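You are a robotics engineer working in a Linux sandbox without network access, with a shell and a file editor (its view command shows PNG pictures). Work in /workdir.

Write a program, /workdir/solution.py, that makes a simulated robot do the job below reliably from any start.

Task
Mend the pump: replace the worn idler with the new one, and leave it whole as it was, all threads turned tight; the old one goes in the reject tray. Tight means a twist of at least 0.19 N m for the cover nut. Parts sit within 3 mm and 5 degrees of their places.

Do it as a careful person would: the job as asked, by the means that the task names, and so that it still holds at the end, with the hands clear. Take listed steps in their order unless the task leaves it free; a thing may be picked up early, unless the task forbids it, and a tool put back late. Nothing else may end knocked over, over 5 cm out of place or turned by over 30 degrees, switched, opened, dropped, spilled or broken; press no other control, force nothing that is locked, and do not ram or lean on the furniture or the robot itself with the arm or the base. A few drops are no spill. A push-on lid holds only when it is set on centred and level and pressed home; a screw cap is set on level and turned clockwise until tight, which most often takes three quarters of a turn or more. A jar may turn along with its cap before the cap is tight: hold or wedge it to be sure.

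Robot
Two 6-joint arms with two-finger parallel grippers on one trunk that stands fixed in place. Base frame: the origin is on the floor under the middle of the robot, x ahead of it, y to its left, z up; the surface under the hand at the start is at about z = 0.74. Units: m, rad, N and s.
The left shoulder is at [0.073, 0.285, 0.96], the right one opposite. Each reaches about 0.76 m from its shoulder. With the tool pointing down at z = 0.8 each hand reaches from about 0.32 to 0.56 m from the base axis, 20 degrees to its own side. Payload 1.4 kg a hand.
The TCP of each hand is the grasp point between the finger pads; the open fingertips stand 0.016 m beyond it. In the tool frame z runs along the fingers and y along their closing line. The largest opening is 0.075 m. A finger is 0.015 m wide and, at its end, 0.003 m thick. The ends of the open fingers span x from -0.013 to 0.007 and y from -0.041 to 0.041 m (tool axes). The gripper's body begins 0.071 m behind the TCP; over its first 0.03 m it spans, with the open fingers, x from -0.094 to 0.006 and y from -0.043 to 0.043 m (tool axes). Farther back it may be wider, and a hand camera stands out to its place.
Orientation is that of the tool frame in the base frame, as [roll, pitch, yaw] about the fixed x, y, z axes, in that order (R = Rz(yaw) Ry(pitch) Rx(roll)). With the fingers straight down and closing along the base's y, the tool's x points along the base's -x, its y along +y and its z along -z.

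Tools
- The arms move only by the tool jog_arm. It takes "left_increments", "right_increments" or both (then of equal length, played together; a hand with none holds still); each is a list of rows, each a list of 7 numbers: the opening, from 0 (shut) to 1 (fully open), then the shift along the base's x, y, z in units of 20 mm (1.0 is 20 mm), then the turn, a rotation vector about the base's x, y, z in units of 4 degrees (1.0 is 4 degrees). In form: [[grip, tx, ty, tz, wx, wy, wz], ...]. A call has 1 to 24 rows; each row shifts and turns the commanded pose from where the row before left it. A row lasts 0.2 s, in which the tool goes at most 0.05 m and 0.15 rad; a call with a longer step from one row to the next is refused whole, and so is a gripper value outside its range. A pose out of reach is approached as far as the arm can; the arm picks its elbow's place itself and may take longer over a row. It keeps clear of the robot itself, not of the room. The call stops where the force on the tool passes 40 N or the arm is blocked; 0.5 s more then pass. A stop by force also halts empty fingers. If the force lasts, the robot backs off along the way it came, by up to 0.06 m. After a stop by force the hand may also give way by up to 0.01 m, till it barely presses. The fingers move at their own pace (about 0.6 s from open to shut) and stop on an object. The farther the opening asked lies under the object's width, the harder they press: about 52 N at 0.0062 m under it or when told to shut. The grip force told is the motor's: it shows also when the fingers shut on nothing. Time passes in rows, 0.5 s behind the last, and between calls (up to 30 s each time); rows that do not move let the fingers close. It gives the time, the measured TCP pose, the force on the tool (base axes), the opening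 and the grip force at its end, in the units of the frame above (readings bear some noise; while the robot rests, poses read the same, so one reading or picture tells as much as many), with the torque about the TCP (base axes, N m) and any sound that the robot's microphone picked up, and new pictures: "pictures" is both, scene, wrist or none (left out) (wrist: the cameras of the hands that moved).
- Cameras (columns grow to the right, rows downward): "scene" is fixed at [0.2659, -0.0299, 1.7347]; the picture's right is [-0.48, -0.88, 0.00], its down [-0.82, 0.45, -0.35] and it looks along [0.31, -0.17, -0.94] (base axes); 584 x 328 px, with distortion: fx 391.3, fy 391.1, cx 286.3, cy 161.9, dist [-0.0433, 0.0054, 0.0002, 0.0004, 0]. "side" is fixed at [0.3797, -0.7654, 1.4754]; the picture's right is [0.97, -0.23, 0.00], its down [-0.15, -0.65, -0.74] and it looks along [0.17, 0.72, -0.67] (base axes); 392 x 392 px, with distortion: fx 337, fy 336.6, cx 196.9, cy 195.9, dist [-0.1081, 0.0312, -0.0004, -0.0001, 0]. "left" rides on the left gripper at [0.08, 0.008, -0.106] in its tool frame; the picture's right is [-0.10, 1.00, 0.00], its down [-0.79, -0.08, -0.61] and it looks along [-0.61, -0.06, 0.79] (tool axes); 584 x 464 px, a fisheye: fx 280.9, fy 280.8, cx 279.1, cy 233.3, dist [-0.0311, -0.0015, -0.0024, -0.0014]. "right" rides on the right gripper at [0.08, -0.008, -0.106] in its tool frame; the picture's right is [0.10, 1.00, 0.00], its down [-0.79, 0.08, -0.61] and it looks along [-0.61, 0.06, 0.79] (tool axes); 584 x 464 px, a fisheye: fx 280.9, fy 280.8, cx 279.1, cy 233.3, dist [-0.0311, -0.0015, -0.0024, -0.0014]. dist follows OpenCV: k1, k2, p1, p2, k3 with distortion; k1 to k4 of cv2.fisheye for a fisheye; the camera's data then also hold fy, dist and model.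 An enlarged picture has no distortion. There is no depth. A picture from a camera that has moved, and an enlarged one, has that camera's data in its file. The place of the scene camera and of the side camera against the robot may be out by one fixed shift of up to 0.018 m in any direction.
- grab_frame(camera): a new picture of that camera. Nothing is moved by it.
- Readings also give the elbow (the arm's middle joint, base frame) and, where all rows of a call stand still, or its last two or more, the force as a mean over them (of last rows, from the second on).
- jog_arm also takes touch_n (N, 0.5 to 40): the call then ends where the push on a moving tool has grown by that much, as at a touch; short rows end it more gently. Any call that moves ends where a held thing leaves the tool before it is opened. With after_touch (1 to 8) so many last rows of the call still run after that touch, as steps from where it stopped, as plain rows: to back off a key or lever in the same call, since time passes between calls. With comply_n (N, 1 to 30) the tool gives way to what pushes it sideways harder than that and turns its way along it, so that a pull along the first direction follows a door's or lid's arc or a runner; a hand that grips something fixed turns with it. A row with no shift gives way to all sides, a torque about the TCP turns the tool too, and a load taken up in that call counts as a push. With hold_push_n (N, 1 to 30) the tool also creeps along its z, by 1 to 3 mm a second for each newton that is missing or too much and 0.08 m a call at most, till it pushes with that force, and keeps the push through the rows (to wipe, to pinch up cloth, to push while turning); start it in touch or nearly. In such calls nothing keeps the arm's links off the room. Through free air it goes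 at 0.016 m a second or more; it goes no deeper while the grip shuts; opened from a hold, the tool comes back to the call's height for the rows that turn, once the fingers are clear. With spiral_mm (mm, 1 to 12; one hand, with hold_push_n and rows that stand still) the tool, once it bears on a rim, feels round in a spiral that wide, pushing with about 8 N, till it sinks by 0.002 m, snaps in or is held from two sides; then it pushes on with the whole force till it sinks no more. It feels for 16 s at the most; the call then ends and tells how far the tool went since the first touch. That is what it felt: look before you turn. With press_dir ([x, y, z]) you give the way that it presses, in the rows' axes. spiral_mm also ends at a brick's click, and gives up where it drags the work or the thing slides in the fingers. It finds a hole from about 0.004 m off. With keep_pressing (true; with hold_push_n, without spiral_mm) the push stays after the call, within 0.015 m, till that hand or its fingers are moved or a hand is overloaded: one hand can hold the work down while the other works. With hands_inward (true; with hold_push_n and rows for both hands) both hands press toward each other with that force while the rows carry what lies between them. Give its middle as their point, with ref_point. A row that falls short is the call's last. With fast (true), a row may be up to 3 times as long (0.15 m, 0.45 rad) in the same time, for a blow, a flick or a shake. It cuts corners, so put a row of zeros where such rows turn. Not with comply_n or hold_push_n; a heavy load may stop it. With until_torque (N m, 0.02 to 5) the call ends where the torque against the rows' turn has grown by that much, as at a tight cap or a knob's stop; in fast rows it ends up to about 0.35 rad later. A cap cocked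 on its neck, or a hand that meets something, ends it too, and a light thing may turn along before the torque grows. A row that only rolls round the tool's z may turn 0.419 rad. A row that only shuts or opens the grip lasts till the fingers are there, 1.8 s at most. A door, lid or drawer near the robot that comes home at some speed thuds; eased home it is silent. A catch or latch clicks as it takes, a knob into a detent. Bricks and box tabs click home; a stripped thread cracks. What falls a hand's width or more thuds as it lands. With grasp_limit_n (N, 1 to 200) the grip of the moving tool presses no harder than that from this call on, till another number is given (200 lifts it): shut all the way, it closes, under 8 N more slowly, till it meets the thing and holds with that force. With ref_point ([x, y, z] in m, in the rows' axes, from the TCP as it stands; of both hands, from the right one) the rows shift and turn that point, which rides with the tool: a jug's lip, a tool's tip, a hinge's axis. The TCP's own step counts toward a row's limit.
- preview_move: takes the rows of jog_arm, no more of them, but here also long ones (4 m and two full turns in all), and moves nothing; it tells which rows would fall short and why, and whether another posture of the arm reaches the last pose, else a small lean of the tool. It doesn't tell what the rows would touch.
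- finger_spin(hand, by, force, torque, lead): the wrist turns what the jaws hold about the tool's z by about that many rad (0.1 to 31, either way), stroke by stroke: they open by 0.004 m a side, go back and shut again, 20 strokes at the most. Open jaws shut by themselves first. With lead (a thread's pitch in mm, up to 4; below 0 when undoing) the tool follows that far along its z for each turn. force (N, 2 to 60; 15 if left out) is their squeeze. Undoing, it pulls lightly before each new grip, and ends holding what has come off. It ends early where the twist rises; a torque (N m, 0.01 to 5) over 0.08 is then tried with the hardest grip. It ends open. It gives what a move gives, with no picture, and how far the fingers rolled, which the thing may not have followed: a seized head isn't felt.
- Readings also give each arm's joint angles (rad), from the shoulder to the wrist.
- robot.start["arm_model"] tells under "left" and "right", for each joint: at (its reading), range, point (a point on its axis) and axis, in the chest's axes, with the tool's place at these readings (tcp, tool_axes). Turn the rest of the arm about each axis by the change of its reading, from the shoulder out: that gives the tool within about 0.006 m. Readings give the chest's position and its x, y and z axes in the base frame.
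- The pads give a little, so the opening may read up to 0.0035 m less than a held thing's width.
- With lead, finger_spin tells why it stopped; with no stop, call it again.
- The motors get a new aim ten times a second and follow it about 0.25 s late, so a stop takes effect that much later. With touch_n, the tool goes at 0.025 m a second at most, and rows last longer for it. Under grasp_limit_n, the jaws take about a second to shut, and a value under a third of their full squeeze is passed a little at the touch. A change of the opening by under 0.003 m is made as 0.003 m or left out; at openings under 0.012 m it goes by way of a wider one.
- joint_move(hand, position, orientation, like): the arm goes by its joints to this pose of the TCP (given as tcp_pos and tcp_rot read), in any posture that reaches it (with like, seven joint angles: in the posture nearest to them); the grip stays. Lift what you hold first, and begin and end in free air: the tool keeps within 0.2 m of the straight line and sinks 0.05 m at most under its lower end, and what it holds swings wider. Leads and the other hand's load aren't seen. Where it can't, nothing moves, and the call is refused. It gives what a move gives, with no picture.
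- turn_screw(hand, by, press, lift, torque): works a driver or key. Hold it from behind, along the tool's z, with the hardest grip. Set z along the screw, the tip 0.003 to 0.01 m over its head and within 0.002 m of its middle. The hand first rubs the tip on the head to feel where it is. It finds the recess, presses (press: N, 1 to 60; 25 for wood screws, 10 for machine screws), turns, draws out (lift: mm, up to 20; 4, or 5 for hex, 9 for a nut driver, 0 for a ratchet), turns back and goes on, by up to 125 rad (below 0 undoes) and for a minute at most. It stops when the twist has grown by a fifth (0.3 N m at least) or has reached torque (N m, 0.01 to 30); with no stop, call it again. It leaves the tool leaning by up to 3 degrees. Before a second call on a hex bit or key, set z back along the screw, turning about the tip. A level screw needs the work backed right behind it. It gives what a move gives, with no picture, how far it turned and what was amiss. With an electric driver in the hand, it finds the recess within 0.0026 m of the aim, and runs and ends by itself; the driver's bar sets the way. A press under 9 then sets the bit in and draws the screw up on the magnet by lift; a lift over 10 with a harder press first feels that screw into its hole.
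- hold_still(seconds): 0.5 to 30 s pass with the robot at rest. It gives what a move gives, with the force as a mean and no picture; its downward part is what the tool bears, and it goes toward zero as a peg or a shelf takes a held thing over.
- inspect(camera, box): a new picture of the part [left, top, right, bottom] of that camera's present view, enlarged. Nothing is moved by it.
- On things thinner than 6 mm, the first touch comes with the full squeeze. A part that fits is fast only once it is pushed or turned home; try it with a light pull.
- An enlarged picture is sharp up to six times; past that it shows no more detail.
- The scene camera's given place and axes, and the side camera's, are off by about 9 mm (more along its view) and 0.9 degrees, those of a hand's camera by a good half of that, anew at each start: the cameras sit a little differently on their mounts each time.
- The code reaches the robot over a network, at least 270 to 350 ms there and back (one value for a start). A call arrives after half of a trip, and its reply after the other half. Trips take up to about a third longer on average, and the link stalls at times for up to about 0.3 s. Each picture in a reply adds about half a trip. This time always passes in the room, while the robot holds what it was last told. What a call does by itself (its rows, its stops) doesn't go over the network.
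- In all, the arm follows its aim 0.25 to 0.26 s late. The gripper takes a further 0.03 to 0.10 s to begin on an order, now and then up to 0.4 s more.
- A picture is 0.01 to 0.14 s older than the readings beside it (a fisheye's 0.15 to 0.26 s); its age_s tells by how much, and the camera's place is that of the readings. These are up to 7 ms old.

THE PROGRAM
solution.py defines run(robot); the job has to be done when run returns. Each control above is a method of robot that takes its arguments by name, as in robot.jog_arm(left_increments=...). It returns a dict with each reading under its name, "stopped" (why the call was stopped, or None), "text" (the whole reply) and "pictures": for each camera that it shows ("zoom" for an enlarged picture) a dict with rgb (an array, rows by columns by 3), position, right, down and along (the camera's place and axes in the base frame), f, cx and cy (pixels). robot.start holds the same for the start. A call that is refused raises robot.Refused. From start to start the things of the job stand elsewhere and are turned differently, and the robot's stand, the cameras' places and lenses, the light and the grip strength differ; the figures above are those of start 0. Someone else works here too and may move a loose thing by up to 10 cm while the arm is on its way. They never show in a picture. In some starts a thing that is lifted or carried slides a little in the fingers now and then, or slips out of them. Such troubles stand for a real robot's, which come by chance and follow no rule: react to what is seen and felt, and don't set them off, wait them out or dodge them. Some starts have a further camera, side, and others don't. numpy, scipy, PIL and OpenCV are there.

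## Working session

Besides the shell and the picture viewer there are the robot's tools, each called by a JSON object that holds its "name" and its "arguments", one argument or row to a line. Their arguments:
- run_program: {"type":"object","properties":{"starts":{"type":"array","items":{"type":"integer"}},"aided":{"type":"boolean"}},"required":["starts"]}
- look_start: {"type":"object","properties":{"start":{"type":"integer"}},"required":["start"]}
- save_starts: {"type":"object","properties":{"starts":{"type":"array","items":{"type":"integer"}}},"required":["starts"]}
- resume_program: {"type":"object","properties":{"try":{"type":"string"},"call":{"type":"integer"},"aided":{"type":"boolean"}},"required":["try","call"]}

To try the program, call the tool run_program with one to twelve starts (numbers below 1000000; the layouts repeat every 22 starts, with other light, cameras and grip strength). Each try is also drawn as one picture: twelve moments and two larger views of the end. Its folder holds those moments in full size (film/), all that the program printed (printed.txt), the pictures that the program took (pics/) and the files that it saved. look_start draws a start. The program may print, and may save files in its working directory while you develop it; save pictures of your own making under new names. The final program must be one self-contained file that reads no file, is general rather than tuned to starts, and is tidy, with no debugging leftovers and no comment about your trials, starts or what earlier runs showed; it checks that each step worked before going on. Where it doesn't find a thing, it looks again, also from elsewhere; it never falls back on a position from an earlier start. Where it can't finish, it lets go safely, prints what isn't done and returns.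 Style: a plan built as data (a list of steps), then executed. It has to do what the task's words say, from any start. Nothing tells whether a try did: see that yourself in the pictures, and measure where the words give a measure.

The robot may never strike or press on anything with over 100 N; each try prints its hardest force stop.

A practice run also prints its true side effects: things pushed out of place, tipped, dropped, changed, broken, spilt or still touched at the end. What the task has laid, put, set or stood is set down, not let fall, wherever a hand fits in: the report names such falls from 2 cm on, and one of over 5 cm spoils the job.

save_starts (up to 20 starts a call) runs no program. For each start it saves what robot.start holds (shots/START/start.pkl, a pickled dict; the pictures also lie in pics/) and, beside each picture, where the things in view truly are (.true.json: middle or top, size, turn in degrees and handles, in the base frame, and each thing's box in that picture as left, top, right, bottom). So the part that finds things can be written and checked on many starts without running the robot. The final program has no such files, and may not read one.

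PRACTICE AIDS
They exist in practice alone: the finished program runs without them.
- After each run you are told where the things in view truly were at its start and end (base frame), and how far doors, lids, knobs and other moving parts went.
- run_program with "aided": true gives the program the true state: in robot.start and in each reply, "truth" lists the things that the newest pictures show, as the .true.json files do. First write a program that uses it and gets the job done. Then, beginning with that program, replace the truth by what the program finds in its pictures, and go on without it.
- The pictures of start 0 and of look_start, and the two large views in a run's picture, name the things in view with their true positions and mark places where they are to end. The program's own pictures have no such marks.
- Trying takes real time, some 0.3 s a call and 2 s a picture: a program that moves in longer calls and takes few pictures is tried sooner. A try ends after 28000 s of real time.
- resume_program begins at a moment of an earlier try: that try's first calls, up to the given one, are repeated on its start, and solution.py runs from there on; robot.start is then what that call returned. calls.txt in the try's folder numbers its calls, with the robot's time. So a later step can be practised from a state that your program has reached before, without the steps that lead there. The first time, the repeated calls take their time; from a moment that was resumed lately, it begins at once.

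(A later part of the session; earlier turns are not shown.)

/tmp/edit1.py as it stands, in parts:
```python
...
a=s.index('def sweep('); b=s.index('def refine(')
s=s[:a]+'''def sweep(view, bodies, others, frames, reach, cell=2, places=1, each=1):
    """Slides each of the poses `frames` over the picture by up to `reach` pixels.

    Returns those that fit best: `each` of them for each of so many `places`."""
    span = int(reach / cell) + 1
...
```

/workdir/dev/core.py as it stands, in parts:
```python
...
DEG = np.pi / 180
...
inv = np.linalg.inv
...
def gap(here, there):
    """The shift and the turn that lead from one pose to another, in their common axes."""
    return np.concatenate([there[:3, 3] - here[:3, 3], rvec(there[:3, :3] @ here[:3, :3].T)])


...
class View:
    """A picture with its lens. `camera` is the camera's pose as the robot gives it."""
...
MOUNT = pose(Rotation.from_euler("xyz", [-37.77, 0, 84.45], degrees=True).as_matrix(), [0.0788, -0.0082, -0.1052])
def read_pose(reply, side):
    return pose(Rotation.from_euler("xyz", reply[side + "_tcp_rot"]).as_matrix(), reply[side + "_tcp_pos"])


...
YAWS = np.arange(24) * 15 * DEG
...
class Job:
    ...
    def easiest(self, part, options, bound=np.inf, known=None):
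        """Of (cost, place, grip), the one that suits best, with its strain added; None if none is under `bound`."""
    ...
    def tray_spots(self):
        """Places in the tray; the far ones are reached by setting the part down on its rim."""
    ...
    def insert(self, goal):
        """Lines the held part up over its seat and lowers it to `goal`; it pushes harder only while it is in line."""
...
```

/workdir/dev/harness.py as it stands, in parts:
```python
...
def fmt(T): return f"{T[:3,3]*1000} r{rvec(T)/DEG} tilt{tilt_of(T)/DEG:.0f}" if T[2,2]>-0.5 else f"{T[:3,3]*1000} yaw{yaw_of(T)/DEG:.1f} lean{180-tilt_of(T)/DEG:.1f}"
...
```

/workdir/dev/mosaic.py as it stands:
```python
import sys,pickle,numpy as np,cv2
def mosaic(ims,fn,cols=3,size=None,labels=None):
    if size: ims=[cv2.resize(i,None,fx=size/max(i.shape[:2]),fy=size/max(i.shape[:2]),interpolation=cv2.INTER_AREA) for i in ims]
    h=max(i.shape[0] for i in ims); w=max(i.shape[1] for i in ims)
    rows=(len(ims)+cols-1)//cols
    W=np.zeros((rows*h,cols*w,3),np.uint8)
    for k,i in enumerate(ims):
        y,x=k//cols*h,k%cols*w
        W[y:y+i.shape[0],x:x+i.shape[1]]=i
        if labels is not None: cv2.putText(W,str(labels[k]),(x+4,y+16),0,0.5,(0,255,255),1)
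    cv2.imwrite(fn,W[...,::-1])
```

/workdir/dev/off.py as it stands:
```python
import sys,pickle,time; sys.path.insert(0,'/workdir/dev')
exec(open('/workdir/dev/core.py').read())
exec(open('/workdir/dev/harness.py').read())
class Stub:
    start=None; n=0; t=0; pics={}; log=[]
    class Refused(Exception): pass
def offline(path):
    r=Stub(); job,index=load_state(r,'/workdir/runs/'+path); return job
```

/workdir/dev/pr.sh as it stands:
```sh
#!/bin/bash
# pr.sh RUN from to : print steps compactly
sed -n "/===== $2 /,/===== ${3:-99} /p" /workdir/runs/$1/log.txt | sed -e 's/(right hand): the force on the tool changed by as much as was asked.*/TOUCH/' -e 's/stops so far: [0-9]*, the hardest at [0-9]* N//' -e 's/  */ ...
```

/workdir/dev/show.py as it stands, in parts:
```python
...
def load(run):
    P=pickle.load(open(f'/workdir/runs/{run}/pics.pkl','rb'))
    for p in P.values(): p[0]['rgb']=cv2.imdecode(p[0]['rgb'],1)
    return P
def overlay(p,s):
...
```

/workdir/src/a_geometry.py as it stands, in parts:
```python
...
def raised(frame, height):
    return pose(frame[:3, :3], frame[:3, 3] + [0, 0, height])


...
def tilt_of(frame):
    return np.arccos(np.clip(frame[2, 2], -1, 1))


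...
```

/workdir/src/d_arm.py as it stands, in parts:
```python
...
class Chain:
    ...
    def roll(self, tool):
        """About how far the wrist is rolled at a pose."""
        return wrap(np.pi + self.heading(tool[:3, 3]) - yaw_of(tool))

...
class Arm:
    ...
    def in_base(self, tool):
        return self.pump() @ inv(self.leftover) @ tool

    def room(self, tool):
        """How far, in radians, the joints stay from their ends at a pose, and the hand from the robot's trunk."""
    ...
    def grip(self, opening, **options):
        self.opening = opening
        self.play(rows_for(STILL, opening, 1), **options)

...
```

```bash
cd /workdir && cat > dev/k1.py <<'E'
import pickle,os,json
exec(open('/workdir/dev/core.py').read())
np.set_printoptions(precision=2,suppress=True,linewidth=200)
for k in sorted(map(int,os.listdir('/workdir/shots'))):
    s=pickle.load(open(f'/workdir/shots/{k}/start.pkl','rb')); p=s['pictures']['right']
    g=gap(MOUNT,inv(read_pose(s,'right'))@View(p).camera)
    if k>25 or k==5: print(k,g[:3]*1000,g[3:]/DEG,p['f'],p['cx'],p['cy'],p['rgb'].shape,p.get('model'),s['chest position'])
E
python3 dev/k1.py; ls runs/031_start27/; head -30 runs/031_start27/calls.txt | cut -c1-200
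```

```text
5 [-0.06 -0.37  0.01] [ 0.05  0.1  -0.04] 280.9 279.1 233.3 (464, 584, 3) fisheye [0.0001, -0.0001, 0.9601]
27 [-2.14  0.17  4.64] [ 0.04 -0.03 -0.  ] 280.9 279.1 233.3 (464, 584, 3) fisheye [0.0002, -0.0001, 0.9599]
38 [-0.15  0.07 -0.03] [-0.04  0.05 -0.  ] 280.9 279.1 233.3 (464, 584, 3) fisheye [0.0002, -0.0001, 0.96]
39 [-0.03  0.04 -0.06] [ 0.01  0.04 -0.05] 280.9 279.1 233.3 (464, 584, 3) fisheye [0.0, 0.0001, 0.9602]
40 [-0.04 -0.   -0.12] [ 0.15  0.03 -0.03] 280.9 279.1 233.3 (464, 584, 3) fisheye [0.0001, -0.0001, 0.96]
41 [ 0.1  -0.22  0.09] [-0.09  0.02 -0.04] 280.9 279.1 233.3 (464, 584, 3) fisheye [-0.0, -0.0, 0.9598]
42 [ 0.39 -0.05  0.07] [ 0.09 -0.03 -0.03] 280.9 279.1 233.3 (464, 584, 3) fisheye [0.0, 0.0001, 0.9599]
43 [-0.24  0.03 -0.01] [ 0.02  0.01 -0.02] 280.9 279.1 233.3 (464, 584, 3) fisheye [-0.0, -0.0002, 0.96]
44 [-0.13 -0.22 -0.11] [-0.04 -0.   -0.01] 280.9 279.1 233.3 (464, 584, 3) fisheye [-0.0001, -0.0001, 0.9601]
45 [ 0.05 -0.06 -0.02] [-0.05 -0.05 -0.13] 280.9 279.1 233.3 (464, 584, 3) fisheye [0.0001, -0.0001, 0.9601]
46 [0.27 0.18 0.39] [-0.04 -0.04 -0.09] 280.9 279.1 233.3 (464, 584, 3) fisheye [0.0, 0.0002, 0.9601]
47 [ 0.16 -0.22  0.11] [ 0.03  0.06 -0.1 ] 280.9 279.1 233.3 (464, 584, 3) fisheye [-0.0, -0.0, 0.96]
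48 [ 0.09 -0.06  0.07] [-0.05 -0.01  0.09] 280.9 279.1 233.3 (464, 584, 3) fisheye [-0.0001, 0.0, 0.9599]
49 [ 0.12 -0.07 -0.01] [-0.1  -0.03 -0.14] 280.9 279.1 233.3 (464, 584, 3) fisheye [0.0, 0.0002, 0.96]
50 [-0.15 -0.11  0.05] [-0.04  0.11  0.08] 280.9 279.1 233.3 (464, 584, 3) fisheye [0.0, -0.0003, 0.9599]
51 [ 0.23 -0.04 -0.13] [-0.   -0.   -0.03] 280.9 279.1 233.3 (464, 584, 3) fisheye [-0.0, -0.0, 0.9601]
52 [ 0.23 -0.18  0.38] [ 0.    0.08 -0.13] 280.9 279.1 233.3 (464, 584, 3) fisheye [-0.0001, 0.0001, 0.9598]
71 [-0.17 -0.07 -0.15] [-0.03  0.16 -0.03] 280.9 279.1 233.3 (464, 584, 3) fisheye [-0.0001, -0.0001, 0.9599]
93 [ 0.13 -0.34  0.39] [-0.09 -0.09 -0.17] 280.9 279.1 233.3 (464, 584, 3) fisheye [-0.0001, -0.0001, 0.9601]
115 [ 0.26 -0.08  0.2 ] [-0.04  0.08  0.02] 280.9 279.1 233.3 (464, 584, 3) fisheye [0.0001, -0.0001, 0.96]
137 [-0.07 -0.05  0.03] [-0.06  0.04 -0.11] 280.9 279.1 233.3 (464, 584, 3) fisheye [0.0, -0.0, 0.9599]
calls.txt
film.png
log.pkl
log.txt
printed.txt
solution.py
state_1.pkl
state_102.pkl
state_23.pkl
state_292.pkl
state_5.pkl
state_613.pkl
1 3.3 s jog_arm
2 5.4 s jog_arm
3 5.8 s inspect
4 6.4 s grab_frame
5 8.8 s inspect
6 15.9 s jog_arm
7 17.3 s jog_arm
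8 17.8 s inspect
9 19.0 s grab_frame
10 20.6 s inspect
11 21.5 s inspect
12 22.4 s inspect
13 23.9 s inspect
14 25.5 s jog_arm
15 29.2 s jog_arm
16 29.6 s inspect
17 30.9 s grab_frame
18 32.3 s inspect
19 34.0 s jog_arm
20 39.6 s jog_arm
21 40.9 s jog_arm
22 41.3 s inspect
23 42.7 s grab_frame
24 44.7 s jog_arm
25 49.0 s jog_arm
26 49.4 s inspect
27 53.6 s jog_arm
28 54.1 s inspect
29 58.6 s jog_arm
30 58.9 s inspect
```

```bash
cd /workdir && W=210 dev/pr.sh 031_start31 6 7 | head -60; for s in 26 28 29 30 32 33 34 35 36 37; do echo == $s; W=150 dev/pr.sh 031_start$s 6 7 | grep -A6 "> lift\|any_grip" | grep "any_grip\|touch_n': [23]\|Setback"; done
```

```text
===== 6 park ('cover',) #342 t652.2 cpu70
= any_grip(cover) -> grip w58 o75 [ 4.02 0. 19.43] yaw0.0 lean10.0
> take(cover, grip w58 o75 [ 4.02 0. 19.43] yaw0.0 lean10.0) #342 t652.2
  see #345 0.92/765 jump [ 1.09 -0.16 -0.11] r[-0.11 0.12 -0.12] tool [ 10.36 -2.22 108.05] yaw-0.4 lean8.8
  > steer(cover, ., 0.0030) #345 t658.5
    see #347 0.90/740 jump [-1.21 0.19 -0.56] r[ 0.17 -0.09 0.26] tool [ 0.79 0.38 88.59] yaw0.6 lean10.3
    see #349 0.91/746 jump [0.01 0.07 0.07] r[ 0.03 -0.11 0.09] tool [ 3.78 0.43 88.87] yaw0.1 lean9.7
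  > steer(cover, ., 0.0012) #349 t666.9
    see #351 0.88/694 jump [ 0.34 0.05 -0.2 ] r[-0.04 -0.11 0.12] tool [ 3.87 0.69 65.94] yaw-0.0 lean10.0
  #353 {'grasp_limit_n': 60} t675.0 F[1.3, 0.8, 5.7] M[-0.09, 0.26, -0.03] w0.0573 g55.6 
> lift() #353 t675.0
  #354 {'touch_n': 25} t677.5 F[-1.6, -0.4, -0.2] M[-0.05, 0.01, 0.01] w0.0081 g54.3 stopped in row 9 (right hand): the held thing left the tool; the commanded pose is now the measured one
  #355 {'touch_n': 32} t680.5 F[1.7, 0.2, -5.5] M[-0.03, -0.06, 0.01] w0.0081 g55.1 
= choose_goal(.) -> [ 215. -145. 0.] r[ -0. -0. -135.] tilt0
> set_down([ 215. -145. 0.] r[ -0. -0. -135.] tilt0) #355 t680.5
  #357 {} t687.6 F[-3.3, 0.4, 4.6] M[-0.09, -0.24, 0.01] w0.0078 g55.1 | stopped in row 24 (right hand): the force on the tool passed its limit at 52 N (the readings are from after the stop); the commanded pose
Setback: the arm was stopped: stopped in row 24 (right hand): the force on the tool passed its limit at 52 N (the readings are from after the stop); the commanded pose is now the measured one.
> park(cover) #358 t687.6
  = choose_goal(.) -> [ 215. -145. 0.] r[ -0. -0. -135.] tilt0
  > set_down([ 215. -145. 0.] r[ -0. -0. -135.] tilt0) #358 t687.6
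    #361 {'touch_n': 6} t694.5 F[-0.5, 0.5, 4.9] M[-0.12, -0.33, 0.05] w0.0078 g54.9 | stopped in row 3 TOUCH
    any_way_up #364 [ 211.83 -156.85 32.11] 0.00/0 like 0.00 
    examine #364 cover True 0.77/279 0.77/280 guess [ 211.83 -156.85 21.86] -> [ 213.96 -152.72 20.34] r[ -0. -0. -133.32] tilt0
= any_grip(cover) -> grip w58 o75 [ 4.02 0. 19.43] yaw0.0 lean10.0
> take(cover, grip w58 o75 [ 4.02 0. 19.43] yaw0.0 lean10.0) #364 t697.8
  any_way_up #367 [ 213.96 -152.72 30.59] 0.00/0 like 0.00 
  examine #367 cover True 0.78/283 0.78/283 guess [ 213.96 -152.72 20.34] -> [ 215.68 -150.8 20. ] r[ -0. -0. -133.52] tilt0
  > steer(cover, ., 0.0030) #367 t704.0
    any_way_up #369 [ 215.68 -150.8 30.25] 0.00/0 like 0.00 
    examine #369 cover True 0.73/264 0.72/263 guess [ 215.68 -150.8 20. ] -> [ 216.21 -151.7 19.37] r[ -0. -0. -133.59] tilt0
    any_way_up #371 [ 216.21 -151.7 29.62] 0.00/0 like 0.00 
    examine #371 cover True 0.75/271 0.75/272 guess [ 216.21 -151.7 19.37] -> [ 216.24 -151.41 19.34] r[ -0. -0. -133.66] tilt0
  > steer(cover, ., 0.0012) #371 t716.7
    any_way_up #373 [ 216.24 -151.41 29.59] 0.00/0 like 0.00 
    examine #373 cover True 0.79/286 0.79/286 guess [ 216.24 -151.41 19.34] -> [ 216.26 -151.01 18.87] r[ -0. -0. -133.66] tilt0
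  #375 {'grasp_limit_n': 60} t729.7 F[2.1, 1.7, 4.0] M[-0.17, 0.06, -0.05] w0.0573 g55.6 
> lift() #375 t729.7
  #376 {'touch_n': 25} t731.3 F[0.5, 0.5, -4.0] M[0.0, -0.01, -0.03] w0.0573 g55.0 
= choose_goal(.) -> [ 215. -145. 0.] r[ -0. -0. -135.] tilt0
> set_down([ 215. -145. 0.] r[ -0. -0. -135.] tilt0) #376 t731.3
  #379 {'touch_n': 6} t735.7 F[-0.5, 0.4, 5.2] M[-0.09, -0.25, 0.02] w0.0573 g54.9 | stopped in row 3 TOUCH
  any_way_up #382 [ 213.34 -150.91 27.71] 0.00/0 like 0.00 
  examine #382 cover True 0.75/273 0.75/273 guess [ 213.34 -150.91 17.46] -> [ 213.82 -150.77 20.23] r[ -0. -0. -134.28] tilt0
===== 7 discard ('worn idler',) #382 t739.1 cpu93
== 26
= any_grip(cover) -> grip w58 o75 [ 4.02 0. 19.43] yaw0.0 lean10.0
  #349 {'touch_n': 25} t696.2 F[1.6, 0.2, -3.7] M[-0.02, 0.01, -0.02] w0.0572 g52.2 
== 28
= any_grip(cover) -> grip w58 o75 [ 4.02 0. 19.43] yaw0.0 lean10.0
  #349 {'touch_n': 25} t700.3 F[-0.1, 1.0, -4.0] M[-0.03, -0.01, 0.0] w0.0575 g54.0 
== 29
= any_grip(cover) -> grip w58 o75 [ 4.02 0. 19.43] yaw0.0 lean10.0
  #328 {'touch_n': 25} t636.4 F[1.0, -0.3, -4.3] M[-0.03, -0.03, -0.02] w0.0573 g58.8 
== 30
= any_grip(cover) -> grip w58 o75 [ 4.02 0. 19.43] yaw0.0 lean10.0
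  #328 {'touch_n': 25} t631.0 F[0.8, 0.3, -3.7] M[-0.02, 0.0, -0.02] w0.0574 g54.3 
== 32
= any_grip(cover) -> grip w58 o75 [ 4.02 0. 19.43] yaw0.0 lean10.0
  #349 {'touch_n': 25} t678.5 F[0.3, 0.2, -4.0] M[-0.02, -0.02, -0.03] w0.0573 g52.0 
== 33
= any_grip(cover) -> grip w58 o75 [ 4.02 0. 19.43] yaw0.0 lean10.0
  #363 {'touch_n': 25} t712.7 F[0.1, -0.6, -3.9] M[-0.02, 0.03, 0.0] w0.0573 g50.8 
== 34
= any_grip(cover) -> grip w58 o75 [ 4.02 0. 19.43] yaw0.0 lean10.0
  #376 {'touch_n': 25} t737.6 F[1.6, 0.8, -5.0] M[-0.01, -0.05, -0.05] w0.0572 g60.2 
== 35
= any_grip(cover) -> grip w58 o75 [ 4.02 0. 19.43] yaw0.0 lean10.0
  #339 {'touch_n': 25} t651.2 F[9.4, 2.9, 0.7] M[-0.28, 1.51, 0.08] w0.058 g56.2 stopped in row 6 TOUCH
  #340 {'touch_n': 32} t653.5 F[3.6, 0.9, -6.1] M[-0.23, 0.9, 0.06] w0.058 g56.7 stopped in row 7 TOUCH
  #341 {'touch_n': 39} t655.9 F[8.1, 2.1, -1.3] M[-0.17, 1.17, 0.04] w0.058 g55.8 | stopped in row 8 (right hand): the force on the tool passed its li
Setback: the cover does not come off.
= any_grip(cover) -> grip w58 o75 [ 3.97 0. 19.46] yaw0.0 lean9.6
  #357 {'touch_n': 25} t696.6 F[0.4, 0.8, -4.0] M[0.05, -0.09, -0.02] w0.0574 g56.5 
== 36
= any_grip(cover) -> grip w58 o75 [ 4.02 0. 19.43] yaw0.0 lean10.0
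  #407 {'touch_n': 25} t821.7 F[0.3, 0.3, -4.9] M[-0.02, -0.02, -0.01] w0.0575 g50.1 
== 37
= any_grip(cover) -> grip w58 o75 [ 4.02 0. 19.43] yaw0.0 lean10.0
  #330 {'touch_n': 25} t662.2 F[-0.3, 0.2, -4.5] M[-0.01, -0.02, -0.04] w0.0572 g55.9 
```

```bash
cd /workdir && W=230 dev/pr.sh 031_start35 6 8 | head -70
```

```text
===== 6 park ('cover',) #329 t630.5 cpu67
= any_grip(cover) -> grip w58 o75 [ 4.02 0. 19.43] yaw0.0 lean10.0
> take(cover, grip w58 o75 [ 4.02 0. 19.43] yaw0.0 lean10.0) #329 t630.5
  see #332 0.92/764 jump [0.9 0.54 1.47] r[ 0.28 0.01 -0.13] tool [ 6.54 -4.29 107.07] yaw-1.0 lean8.9
  > steer(cover, ., 0.0030) #332 t637.0
    see #334 0.93/763 jump [-1.12 -0.19 -0.52] r[ 0.08 -0.09 0.19] tool [ 2.5 0.61 88.39] yaw0.3 lean10.0
  > steer(cover, ., 0.0012) #334 t641.1
    see #336 0.91/723 jump [ 0.23 0.27 -0.13] r[ 0.08 -0.03 -0.03] tool [ 3.85 1.01 64.65] yaw-0.1 lean9.9
  #338 {'grasp_limit_n': 60} t649.1 F[-7.6, -1.3, 0.8] M[-0.03, -1.37, 0.01] w0.058 g56.3 
> lift() #338 t649.1
  #339 {'touch_n': 25} t651.2 F[9.4, 2.9, 0.7] M[-0.28, 1.51, 0.08] w0.058 g56.2 stopped in row 6 TOUCH
  #340 {'touch_n': 32} t653.5 F[3.6, 0.9, -6.1] M[-0.23, 0.9, 0.06] w0.058 g56.7 stopped in row 7 TOUCH
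  #341 {'touch_n': 39} t655.9 F[8.1, 2.1, -1.3] M[-0.17, 1.17, 0.04] w0.058 g55.8 | stopped in row 8 (right hand): the force on the tool passed its limit at 44 N (the readings are from after the stop); the commanded pose is now th
Setback: the cover does not come off.
= any_grip(cover) -> grip w58 o75 [ 3.97 0. 19.46] yaw0.0 lean9.6
> take(cover, grip w58 o75 [ 3.97 0. 19.46] yaw0.0 lean9.6) #343 t659.2
  see #346 0.73/619 0.72/612 jump [1.13 0.93 0.58] r[-1.12 -0.22 -0.02] tool [ 4.57 1.76 102.64] yaw0.1 lean9.9
  > steer(cover, ., 0.0030) #346 t661.7
    see #348 0.74/621 0.74/619 jump [-1.29 -0.19 1.51] r[ 0.1 -0.1 0.11] tool [ 1.93 -1.76 99.17] yaw-0.2 lean9.1
    see #350 0.73/616 0.73/614 jump [ 0.79 0.45 -0.03] r[ 0.11 -0.16 -0.07] tool [ 5.86 0.31 92.23] yaw0.2 lean9.6
  > steer(cover, ., 0.0012) #350 t674.0
    see #352 0.68/555 0.68/559 jump [ 0.36 -0.35 -0.38] r[-0.04 -0.02 0.06] tool [ 2.31 1.29 66.9 ] yaw0.2 lean9.9
    see #354 0.71/577 0.71/574 jump [ 0.72 0.06 -0.35] r[ 0.03 -0.15 0.01] tool [ 4.33 0.07 68.14] yaw0.2 lean10.0
  #356 {'grasp_limit_n': 60} t692.6 F[0.4, 0.6, 2.1] M[-0.08, -0.14, -0.04] w0.0574 g55.9 
> lift() #356 t692.6
  #357 {'touch_n': 25} t696.6 F[0.4, 0.8, -4.0] M[0.05, -0.09, -0.02] w0.0574 g56.5 
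= choose_goal(.) -> [ 230. -130. 0.] r[ -0. -0. -90.] tilt0
> set_down([ 230. -130. 0.] r[ -0. -0. -90.] tilt0) #357 t696.6
  #360 {'touch_n': 6} t706.2 F[-1.8, 0.5, 0.5] M[-0.06, -0.05, -0.01] w0.0574 g56.1 | stopped in row 11 TOUCH
  #361 {'touch_n': 6} t707.6 F[2.0, 0.5, 3.6] M[-0.2, 0.07, -0.02] w0.0574 g56.1 | stopped in row 3 TOUCH
  examine #364 cover True 0.85/307 0.85/309 guess [ 228.84 -134.58 4.29] -> [ 230.13 -135.2 5.94] r[ 0. 0. -89.5] tilt0
===== 7 discard ('worn idler',) #364 t710.7 cpu82
> fetch(worn idler, .) #364 t710.7
  = grip_for(worn idler, .) -> None
  > park(worn idler) #364 t710.7
    = any_grip(worn idler) -> grip w13 o33 [-4.02 -0. 38.43] yaw-180.0 lean10.0
    > take(worn idler, grip w13 o33 [-4.02 -0. 38.43] yaw-180.0 lean10.0) #364 t710.7
      see #367 0.89/777 jump [-1.82 -0.67 -2.72] r[ 1.02 0.29 -0.13] tool [ 12.88 -3.1 101.55] yaw-164.2 lean8.7
      > steer(worn idler, ., 0.0030) #367 t731.3
        see #369 0.88/745 jump [-0.65 -0.33 0.23] r[-0. -0.28 0.01] tool [15.36 -1.55 92.93] yaw-165.8 lean11.2
      > steer(worn idler, ., 0.0012) #369 t735.5
        see #371 0.92/723 jump [ 0.23 -0.23 0.1 ] r[-0. -0.06 0.01] tool [13.62 -1.69 66.16] yaw-165.1 lean10.3
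      #373 {'grasp_limit_n': 60} t742.8 F[2.8, -0.4, 5.0] M[-0.16, 0.11, -0.06] w0.0132 g55.7 
    > lift() #373 t742.8
      #374 {'touch_n': 25} t745.0 F[-0.9, 0.6, -2.1] M[0.02, -0.06, 0.0] w0.0132 g55.6 
    = choose_goal(.) -> [-175. -175. 0.] r[ 0. 0. 135.] tilt0
    > set_down([-175. -175. 0.] r[ 0. 0. 135.] tilt0) #374 t745.0
      #377 {'touch_n': 6} t754.9 F[-0.8, -2.7, 4.3] M[0.03, 0.01, -0.03] w0.0132 g55.8 
      #378 {'touch_n': 6} t756.4 F[-2.1, -2.7, 0.2] M[0.02, 0.03, 0.02] w0.0132 g56.4 | stopped in row 3 TOUCH
      examine #381 worn idler True 0.69/122 0.66/118 guess [-174.25 -177.82 0.95] -> [-172.48 -178.3 3.41] r[ 0. 0. 134.84] tilt0
  = grip_for(worn idler, .) -> None
  > take(worn idler, None) #381 t759.4
Setback: there is no way to grip the worn idler.
> fetch(worn idler, .) #381 t759.4
  = grip_for(worn idler, .) -> None
  > park(worn idler) #381 t759.4
    = any_grip(worn idler) -> grip w13 o33 [-4.02 -0.01 38.43] yaw-179.8 lean10.0
    > take(worn idler, grip w13 o33 [-4.02 -0.01 38.43] yaw-179.8 lean10.0) #381 t759.4
      examine #384 worn idler True 0.75/133 0.75/133 guess [-172.48 -178.3 3.41] -> [-171.94 -178.51 4.08] r[ 0. 0. 134.54] tilt0
      > steer(worn idler, ., 0.0030) #384 t790.7
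        examine #386 worn idler True 0.73/130 0.72/128 guess [-171.94 -178.51 4.08] -> [-171.79 -178.58 2.34] r[ 0. 0. 134.5] tilt0
        examine #388 worn idler True 0.69/122 0.69/123 guess [-171.79 -178.58 2.34] -> [-172.16 -178.48 1.81] r[ 0. 0. 134.4] tilt0
      > steer(worn idler, ., 0.0012) #388 t797.9
        examine #390 worn idler True 0.69/119 0.69/119 guess [-172.16 -178.48 1.81] -> [-172.37 -178.37 1.08] r[ 0. 0. 134.35] tilt0
      #392 {'grasp_limit_n': 60} t804.5 F[-2.8, -3.1, 1.2] M[0.01, -0.02, -0.01] w0.0132 g56.2 
    > lift() #392 t804.5
      #393 {'touch_n': 25} t806.1 F[0.1, 0.1, -2.4] M[0.0, -0.05, 0.0] w0.0132 g56.0 
    = choose_goal(.) -> [-175. -175. 0.] r[ 0. 0. 135.] tilt0
    > set_down([-175. -175. 0.] r[ 0. 0. 135.] tilt0) #393 t806.1
      #396 {'touch_n': 6} t812.3 F[-2.5, -2.3, -0.2] M[-0.02, -0.04, -0.02] w0.0132 g55.8 | stopped in row 11 TOUCH
```

```bash
cd /workdir && cat > dev/k3.py <<'E'
exec(open('/workdir/dev/off.py').read())
for path in sys.argv[1:]:
    job=offline(path); part=job.parts['worn idler']; tray=job.parts['tray']; print(path,'tray',fmt(tray.place),job.arm.errors[:6]/DEG)
    goals=job.tray_spots()
    for lean in (0,10,20,30,40,-10,-20,-30):
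        row=''
        for yaw in YAWS:
            g=part.grip(yaw,lean*DEG); a=job.easiest(part,[(0,part.place,g)])
            row+='  . ' if a is None else f'{a[0]:4.1f}'
        print(f'{lean:3d} take',row)
        g=part.grip(0,lean*DEG)
        best={}
        for c,p in goals:
            t=round(tilt_of(p)/DEG); tool=p@g.tool
            if abs(job.arm.chain.roll(job.arm.in_base(tool)))<2.1: best[t]=max(best.get(t,-9),min(job.arm.room(tool),job.arm.room(raised(tool,0.045))))
        b=job.easiest(part,[(*x,g) for x in goals])
        print('    room by tilt',{k:round(v,2) for k,v in best.items()},b and round(b[0],2))
E
ls runs/031_start34/ runs/031_start35 | grep state | tr '\n' ' '; python3 dev/k3.py 031_start35/state_364.pkl;  W=230 dev/pr.sh 031_start34 7 8 | head -50
```

```text
state_1.pkl state_146.pkl state_172.pkl state_22.pkl state_360.pkl state_383.pkl state_41.pkl state_431.pkl state_491.pkl state_5.pkl state_1.pkl state_133.pkl state_20.pkl state_329.pkl state_364.pkl state_38.pkl state_5.pkl 031_start35/state_364.pkl tray [-131.85  318.89   -2.51] r[ 0.    0.   14.99] tilt0 [ 0.   -0.18  0.65  2.13  0.55 -0.54]
  0 take   .   .   .   .   .   .   .   .   .   .   .  0.3 0.3 0.2 0.5 2.0  .   .   .   .   .   .   .  0.6
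    room by tilt {0: -1.0, 10: -1.0, 20: -1.0, 30: -1.0} None
 10 take   .   .   .   .   .   .   .   .   .   .   .  0.3 0.3 0.6 0.5  .   .   .   .   .   .   .   .  0.6
    room by tilt {0: -1.0, 10: -1.0, 20: -1.0, 30: -1.0} None
 20 take  0.6 2.2  .   .   .   .   .   .   .   .   .  0.4 0.7 2.1  .   .   .   .   .   .   .  2.0 0.5 0.2
    room by tilt {0: -1.0, 10: -1.0, 20: -1.0, 30: -1.0} None
 30 take  0.2 1.0  .   .   .   .   .   .   .   .   .   .   .   .   .   .   .   .   .   .  1.9 0.5 0.1 0.2
    room by tilt {0: -1.0, 10: -1.0, 20: -1.0, 30: -1.0} None
 40 take  0.2  .   .   .   .   .   .   .   .   .   .   .   .   .   .   .   .   .  1.9 1.9 0.4 0.1 0.1 0.2
    room by tilt {0: -1.0, 10: -1.0, 20: -1.0, 30: -1.0} None
-10 take   .   .   .   .   .   .   .   .   .   .   .  0.3 0.3 0.6 2.0  .   .   .   .   .   .   .   .   . 
    room by tilt {0: -1.0, 10: -1.0, 20: -1.0, 30: -1.0} None
-20 take   .   .   .   .   .   .   .   .   .   .   .  0.3 0.7 2.1  .   .   .   .   .   .   .   .   .   . 
    room by tilt {0: -1.0, 10: -1.0, 20: -1.0, 30: -1.0} None
-30 take   .   .   .   .   .   .   .   .   .   .   .  0.3  .   .   .   .   .   .   .   .   .   .   .   . 
    room by tilt {0: -1.0, 10: -1.0, 20: -1.0, 30: -1.0} None
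===== 7 discard ('worn idler',) #383 t751.9 cpu84
> fetch(worn idler, .) #383 t751.9
  = grip_for(worn idler, .) -> None
  > park(worn idler) #383 t751.9
    = any_grip(worn idler) -> grip w13 o33 [-4.02 -0. 38.43] yaw-180.0 lean10.0
    > take(worn idler, grip w13 o33 [-4.02 -0. 38.43] yaw-180.0 lean10.0) #383 t751.9
      see #386 0.80/621 jump [-7.02 -2.26 1.21] r[-0.2 0.52 0.52] tool [-23.06 -18.55 111.65] yaw-161.7 lean0.9
      > steer(worn idler, ., 0.0030) #386 t772.1
        see #388 0.83/619 jump [-4.53 0.07 4.64] r[0.21 0.63 0.42] tool [-23.48 -17.95 111.85] yaw-163.1 lean1.0
        #389 {} t779.1 F[-3.2, 1.7, 8.9] M[-0.04, -0.16, 0.04] w0.0332 g0.0 | stopped in row 4 (right hand): the force on the tool passed its limit at 43 N (the readings are from after the stop); the commanded pose is now the meas
Setback: the arm was stopped: stopped in row 4 (right hand): the force on the tool passed its limit at 43 N (the readings are from after the stop); the commanded pose is now the measured one.
> fetch(worn idler, .) #389 t779.1
  = grip_for(worn idler, .) -> None
  > park(worn idler) #389 t779.1
    = any_grip(worn idler) -> grip w13 o33 [-4.02 -0. 38.43] yaw-180.0 lean10.0
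    > take(worn idler, grip w13 o33 [-4.02 -0. 38.43] yaw-180.0 lean10.0) #389 t779.1
      see #392 0.43/365 0.88/762 jump [ 9.24 1.89 -5.35] r[-0.07 -0.88 -0.8 ] tool [26.98 -2.45 97.96] yaw-165.5 lean11.7
      > steer(worn idler, ., 0.0030) #392 t796.1
        see #394 0.88/732 jump [ 0.37 0.13 -0.63] r[ 0.01 -0.11 0.07] tool [17.49 0.22 88.06] yaw-165.9 lean11.2
        see #396 0.89/752 jump [-0.38 -0.06 0.06] r[-0.01 0.13 0.14] tool [13.78 -0.93 92.62] yaw-164.9 lean10.0
      > steer(worn idler, ., 0.0012) #396 t806.3
        see #398 0.86/675 jump [-0.38 0.29 -0.3 ] r[-0.08 -0.01 0.12] tool [13.2 0.23 66.14] yaw-164.7 lean9.9
        see #400 0.85/660 jump [-0.14 0.16 -0.58] r[-0.16 0.06 0.11] tool [14.43 -1.96 65.08] yaw-164.8 lean9.9
      #402 {'grasp_limit_n': 60} t817.9 F[2.3, 1.6, 3.7] M[-0.1, 0.06, -0.04] w0.013 g59.8 
    > lift() #402 t817.9
      #403 {'touch_n': 25} t820.3 F[-0.1, 0.6, -3.3] M[-0.02, -0.03, -0.01] w0.013 g60.3 
    = choose_goal(.) -> [ 215. -190. 0.] r[ 0. 0. 45.] tilt0
    > set_down([ 215. -190. 0.] r[ 0. 0. 45.] tilt0) #403 t820.3
      #406 {'touch_n': 6} t830.9 F[1.4, 0.4, 4.8] M[-0.08, -0.08, -0.04] w0.013 g60.0 | stopped in row 10 TOUCH
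      #407 {'touch_n': 6} t832.4 F[0.8, -1.2, 4.7] M[-0.08, -0.05, -0.01] w0.013 g60.1 | stopped in row 3 TOUCH
      examine #410 worn idler True 0.64/114 0.63/112 guess [ 214.81 -194.67 1.83] -> [ 212.45 -195.18 4.36] r[ 0. 0. 46.94] tilt0
  = grip_for(worn idler, .) -> None
  > take(worn idler, None) #410 t835.5
Setback: there is no way to grip the worn idler.
> fetch(worn idler, .) #410 t835.5
  = grip_for(worn idler, .) -> None
  > park(worn idler) #410 t835.5
    = any_grip(worn idler) -> grip w13 o33 [-4.02 0.14 38.43] yaw178.1 lean10.0
    > take(worn idler, grip w13 o33 [-4.02 0.14 38.43] yaw178.1 lean10.0) #410 t835.5
      any_way_up #413 [ 212.45 -195.18 23.86] 0.00/0 like 0.00 
      examine #413 worn idler True 0.66/118 0.67/120 guess [ 212.45 -195.18 4.36] -> [ 213.56 -195.16 4.47] r[ 0. 0. 46.73] tilt0
      > steer(worn idler, ., 0.0030) #413 t867.1
        examine #415 worn idler True 0.68/121 0.67/119 guess [ 213.56 -195.16 4.47] -> [ 213.13 -195.46 3.99] r[ 0. 0. 46.59] tilt0
      > steer(worn idler, ., 0.0012) #415 t871.8
        any_way_up #417 [ 213.13 -195.46 23.49] 0.00/0 like 0.00 
        examine #417 worn idler True 0.66/112 0.66/112 guess [ 213.13 -195.46 3.99] -> [ 213.67 -195.71 3.32] r[ 0. 0. 46.51] tilt0
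        any_way_up #419 [ 213.67 -195.71 22.82] 0.00/0 like 0.00 
        examine #419 worn idler True 0.63/104 0.64/107 guess [ 213.67 -195.71 3.32] -> [ 213.35 -195.55 3.15] r[ 0. 0. 46.96] tilt0
        any_way_up #421 [ 213.35 -195.55 22.65] 0.00/0 like 0.00 
        examine #421 worn idler True 0.65/110 0.67/112 guess [ 213.35 -195.55 3.15] -> [ 213.54 -195.76 3.31] r[ 0. 0. 46.77] tilt0
```

```bash
cd /workdir && grep -H "tray True" runs/031_*/log.txt | sed 's/  */ /g' | cut -c1-200; cat > dev/k2.py <<'E'
import pickle,sys,numpy as np
np.set_printoptions(precision=2,suppress=True,linewidth=200)
L=pickle.load(open(f'/workdir/runs/{sys.argv[1]}/log.pkl','rb'))
for n,name,k,r in L:
    if int(sys.argv[2])<=n<=int(sys.argv[3]):
        rows=np.array(k.get('right_increments',[[0]*7]))
        print(n,name,len(rows),'sum',rows[:,1:4].sum(0)*20,rows[:,4:].sum(0)*4,{a:b for a,b in k.items() if 'incre' not in a}); print('   ',' | '.join(l for l in r['text'].split('\n') if not l.startswith(('left','chest','truth','right_elbow','right joints allow','right_gripper_force')))[:700].replace('right_',''))
E
python3 dev/k2.py 031_start34 376 390
```

```text
runs/031_start26/log.txt:examine #10 tray True 0.57/196 0.69/235 guess [-264.34 23.39 0. ] -> [-271.66 27.01 -3.29] r[0. 0. 2.54] tilt0
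runs/031_start26/log.txt:examine #376 tray True 0.74/210 0.76/213 guess [-271.66 27.01 -3.29] -> [-269.41 31.35 3.22] r[0. 0. 2.51] tilt0
runs/031_start27/log.txt:examine #18 tray True 0.90/308 0.89/305 guess [-264.34 21.05 0. ] -> [-266.14 21.62 -1.02] r[0. 0. 2.56] tilt0
runs/031_start28/log.txt:examine #18 tray True 0.83/283 0.83/284 guess [-264.34 21.05 0. ] -> [-268.76 22.83 -2.28] r[0. 0. 1.65] tilt0
runs/031_start28/log.txt:examine #371 tray True 0.71/212 0.62/183 guess [-268.76 22.83 -2.28] -> [-270.13 28.99 0.01] r[0. 0. 2.85] tilt0
runs/031_start29/log.txt:examine #10 tray True 0.56/191 0.74/252 guess [-266.68 23.39 0. ] -> [-261.16 21.05 4.16] r[0. 0. 1.91] tilt0
runs/031_start29/log.txt:examine #349 tray True 0.53/148 0.60/165 guess [-261.16 21.05 4.16] -> [-274.79 26.79 3.48] r[0. 0. 2.97] tilt0
runs/031_start30/log.txt:examine #10 tray True 0.56/158 0.59/166 guess [-135.68 -49.12 0. ] -> [-140.17 -48.34 -1.1 ] r[ 0. 0. 116.6] tilt0
runs/031_start30/log.txt:examine #350 tray True 0.77/222 0.76/219 guess [-140.17 -48.34 -1.1 ] -> [-140.77 -46.72 1.17] r[ 0. 0. 116.4] tilt0
runs/031_start31/log.txt:examine #18 tray True 0.87/297 0.87/295 guess [-264.34 21.05 0. ] -> [-266.81 22.18 -0.98] r[0. 0. 1.72] tilt0
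runs/031_start31/log.txt:examine #395 tray True 0.53/154 0.69/198 guess [-266.81 22.18 -0.98] -> [-275.32 28.65 1.82] r[0. 0. 3.17] tilt0
runs/031_start32/log.txt:examine #10 tray True 0.68/189 0.52/140 guess [-135.68 -53.8 0. ] -> [-136.65 -52.94 -1.4 ] r[ 0. 0. 121.47] tilt0
runs/031_start32/log.txt:examine #371 tray True 0.68/172 0.68/172 guess [-136.65 -52.94 -1.4 ] -> [-142.68 -48.2 -0.89] r[ 0. 0. 121.3] tilt0
runs/031_start33/log.txt:examine #10 tray True 0.51/152 0.62/177 guess [-266.68 21.05 0. ] -> [-268. 24.43 -0.09] r[0. 0. 3.7] tilt0
runs/031_start33/log.txt:examine #385 tray True 0.66/185 0.65/184 guess [-268. 24.43 -0.09] -> [-269.74 27.55 1.5 ] r[0. 0. 2.02] tilt0
runs/031_start34/log.txt:examine #12 tray True 0.46/156 0.51/175 guess [-65.5 285.39 0. ] -> [-68.81 285.37 0.66] r[0. 0. 3.76] tilt0
runs/031_start35/log.txt:examine #10 tray True 0.50/172 0.50/170 guess [-128.66 313.46 0. ] -> [-131.85 318.89 -2.51] r[ 0. 0. 14.99] tilt0
runs/031_start36/log.txt:examine #18 tray True 0.89/304 0.90/306 guess [-264.34 21.05 0. ] -> [-266.63 22.21 -1.02] r[0. 0. 2.53] tilt0
runs/031_start36/log.txt:examine #427 tray True 0.53/149 0.64/181 guess [-266.63 22.21 -1.02] -> [-271.73 27.58 1.52] r[0. 0. 2.92] tilt0
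runs/031_start37/log.txt:examine #10 tray True 0.58/158 0.62/171 guess [-264.34 21.05 0. ] -> [-270.11 25.19 -1.18] r[0. 0. 3.03] tilt0
runs/031_start37/log.txt:examine #352 tray True 0.67/193 0.69/202 guess [-270.11 25.19 -1.18] -> [-273.29 27.63 0.72] r[0. 0. 3.06] tilt0
376 jog_arm 17 sum [-0.4   0.01 65.33] [-0.04  0.04  0.05] {'touch_n': 25}
    time_s: 737.6 | tcp_pos: [0.5224, -0.1995, 0.8572] | tcp_rot: [-3.117, 0.19, -1.516] | force: [1.6, 0.8, -5.0] | moment: [-0.01, -0.05, -0.05] | gripper_width: 0.0572 | joint angles: [0.241, 0.841, 0.0, 1.103, 1.138, 1.389, -1.377]
377 jog_arm 1 sum [ 0.25 -0.16 13.6 ] [ 0.02 -0.03  0.02] {}
    time_s: 738.9 | tcp_pos: [0.5238, -0.1994, 0.8719] | tcp_rot: [-3.11, 0.19, -1.515] | force: [-0.5, 0.5, -4.2] | moment: [-0.01, -0.02, -0.01] | gripper_width: 0.0572 | joint angles: [0.239, 0.833, 0.0, 1.059, 1.182, 1.389, -1.377]
378 jog_arm 20 sum [-195.    179.72  -99.89] [  0.81   0.44 -44.97] {}
    time_s: 743.7 | tcp_pos: [0.3272, -0.0207, 0.782] | tcp_rot: [3.138, 0.192, -2.293] | force: [-0.2, 0.1, -2.4] | moment: [0.0, 0.02, 0.03] | gripper_width: 0.0572 | joint angles: [0.808, 0.641, 0.0, 1.785, 0.525, 1.56, -0.04]
379 jog_arm 10 sum [  0.49   0.23 -19.71] [ 0.07 -0.02  0.03] {'touch_n': 6}
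    time_s: 746.9 | tcp_pos: [0.3275, -0.019, 0.7617] | tcp_rot: [3.138, 0.197, -2.291] | force: [0.7, 1.1, 4.1] | moment: [0.23, 0.04, 0.06] | gripper_width: 0.0572 | joint angles: [0.81, 0.688, 0.0, 1.801, 0.456, 1.559, -0.04] | stopped in row 10 (right hand): the force on the tool changed by as much as was asked; the commanded pose now lies on the row's line, as far along as the tool got
380 jog_arm 10 sum [  0.31   0.08 -19.7 ] [-0.01 -0.01  0.01] {'touch_n': 6}
    time_s: 748.8 | tcp_pos: [0.3275, -0.0193, 0.7616] | tcp_rot: [3.138, 0.197, -2.291] | force: [2.9, 2.3, 4.4] | moment: [-0.08, 0.4, 0.02] | gripper_width: 0.0572 | joint angles: [0.81, 0.688, 0.0, 1.803, 0.454, 1.559, -0.04] | stopped in row 5 (right hand): the force on the tool changed by as much as was asked; the commanded pose now lies on the row's line, as far along as the tool got
381 jog_arm 1 sum [0. 0. 0.] [0. 0. 0.] {}
    time_s: 750.0 | tcp_pos: [0.3275, -0.0199, 0.7608] | tcp_rot: [3.138, 0.199, -2.293] | force: [0.8, 0.2, -0.1] | mean force: [1.32, 1.38, 1.46] | moment: [-0.01, 0.02, -0.01] | gripper_width: 0.075 | joint angles: [0.806, 0.686, 0.0, 1.806, 0.449, 1.559, -0.04]
382 jog_arm 5 sum [-0.91 -0.06 28.36] [-0.08  0.08  0.13] {}
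    time_s: 751.9 | tcp_pos: [0.3285, -0.0193, 0.7859] | tcp_rot: [3.138, 0.208, -2.293] | force: [0.5, -0.2, -1.3] | moment: [0.03, 0.01, 0.04] | gripper_width: 0.075 | joint angles: [0.808, 0.627, 0.0, 1.791, 0.517, 1.559, -0.04]
383 inspect 1 sum [0 0 0] [0 0 0] {'camera': 'right', 'box': [104, 0, 444, 340]}
    0.95 times; it has an f, cx and cy of its own
384 jog_arm 2 sum [-0.65 -0.82 21.09] [-0.15  0.29  0.1 ] {}
    time_s: 767.4 | tcp_pos: [0.3294, -0.0179, 0.8072] | tcp_rot: [3.138, 0.206, -2.292] | force: [-0.4, 0.4, -1.6] | moment: [0.01, 0.0, 0.0] | gripper_width: 0.075 | joint angles: [0.808, 0.59, 0.0, 1.754, 0.593, 1.559, -0.042]
385 jog_arm 19 sum [ 188.01 -193.98   34.18] [  -2.06    2.57 -121.21] {}
    time_s: 772.1 | tcp_pos: [0.502, -0.182, 0.8504] | tcp_rot: [3.124, 0.016, 1.925] | force: [-7.0, 10.6, 3.6] | mean force: [-7.0, 10.1, 3.8] | moment: [0.08, -0.06, 0.25] | gripper_width: 0.0332 | joint angles: [0.169, 0.812, 0.0, 1.201, 1.108, 1.583, 1.388]
386 inspect 1 sum [0 0 0] [0 0 0] {'camera': 'right', 'box': [186, 46, 423, 283]}
    1.83 times; it has an f, cx and cy of its own
387 jog_arm 14 sum [ 17.36 -36.8  -20.02] [-8.89 -3.18 -3.3 ] {}
    time_s: 776.7 | tcp_pos: [0.5027, -0.1863, 0.8458] | tcp_rot: [3.134, 0.009, 1.894] | force: [-9.0, 19.1, 27.9] | moment: [-0.02, -0.44, 0.29] | gripper_width: 0.033 | joint angles: [0.159, 0.824, 0.0, 1.199, 1.11, 1.578, 1.407]
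388 inspect 1 sum [0 0 0] [0 0 0] {'camera': 'right', 'box': [188, 52, 426, 291]}
    1.85 times; it has an f, cx and cy of its own
389 jog_arm 14 sum [ 16.51 -37.98 -19.96] [-9.76 -3.44 -1.87] {}
    time_s: 779.1 | tcp_pos: [0.5019, -0.1798, 0.8499] | tcp_rot: [3.136, -0.024, 1.901] | force: [-3.2, 1.7, 8.9] | moment: [-0.04, -0.16, 0.04] | gripper_width: 0.0332 | joint angles: [0.162, 0.833, 0.0, 1.175, 1.134, 1.546, 1.403] | stops so far: 1, the hardest at 43 N | stopped in row 4 (right hand): the force on the tool passed its limit at 43 N (the readings are from after the stop); the commanded pose is now the measured one
390 jog_arm 1 sum [ 0.38  0.23 11.47] [ 0.   -0.11  0.05] {}
    time_s: 794.0 | tcp_pos: [0.5054, -0.182, 0.8546] | tcp_rot: [3.135, -0.012, 1.899] | force: [-2.7, 0.4, 0.1] | moment: [-0.01, -0.01, 0.04] | gripper_width: 0.0332 | joint angles: [0.159, 0.838, 0.0, 1.143, 1.157, 1.559, 1.403] | stops so far: 1, the hardest at 43 N
```

```bash
cd /workdir && cat dev/show.py; cat > dev/k4.py <<'E'
import sys; sys.path.insert(0,'/workdir/dev')
from show import *
ims=[];L=[]
for s,ids in ((26,(10,376)),(29,(349,)),(30,(10,350)),(31,(18,395)),(32,(371,)),(34,(12,)),(35,(10,)),(36,(427,)),(33,(385,))):
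    P=load(f'031_start{s}')
    for n in ids:
        p,st=P[n]; ims.append(overlay(p,st) if len(sys.argv)>1 else p['rgb']); L.append(f'{s}:{n}')
mosaic(ims,'/workdir/dev/m1.png',4,400,L)
E
```

```text
"""show.py RUN cols size [-raw] ids..  (no ids: list)"""
import sys,pickle
sys.path.insert(0,'/workdir/dev')
from mosaic import *
from core import *
SH={'housing':BASE,'driving gear':DRIVE,'tray':TRAY,'pulley':PULLEY,'first nut':NUT,'second nut':NUT,'cover':COVER,'worn idler':IDLER,'new idler':IDLER}
def load(run):
    P=pickle.load(open(f'/workdir/runs/{run}/pics.pkl','rb'))
    for p in P.values(): p[0]['rgb']=cv2.imdecode(p[0]['rgb'],1)
    return P
def overlay(p,s):
    v=View(p);im=v.rgb.copy()
    if s is None: return im
    C=inv(s['tool']@s['mount'])
    B=[(SH[n],C@pl) for n,(pl,_) in s['parts'].items() if pl is not None]
    H=[(Hand(s['width']),inv(s['mount']))]+([(SH[s['held']],inv(s['mount'])@s['in_hand'])] if s['held'] else [])
    for bs,os,col in((B,H,(0,255,255)),(H,B,(255,0,255))):
        if bs:
            pts,_=in_sight(v,bs,os)
            for x,y in v.pixels(pts): im[int(round(y)),int(round(x))]=col
    return im
if __name__=='__main__':
    P=load(sys.argv[1]);a=sys.argv[4:];raw='-raw' in a;ids=[int(x) for x in a if x!='-raw']
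    if not ids: print(list(P))
    else: mosaic([P[i][0]['rgb'] if raw else overlay(*P[i]) for i in ids],'/workdir/dev/m1.png',int(sys.argv[2]),int(sys.argv[3]),ids)
```

```bash
cd /workdir && python3 dev/k4.py o
```

```text
(no output)
```

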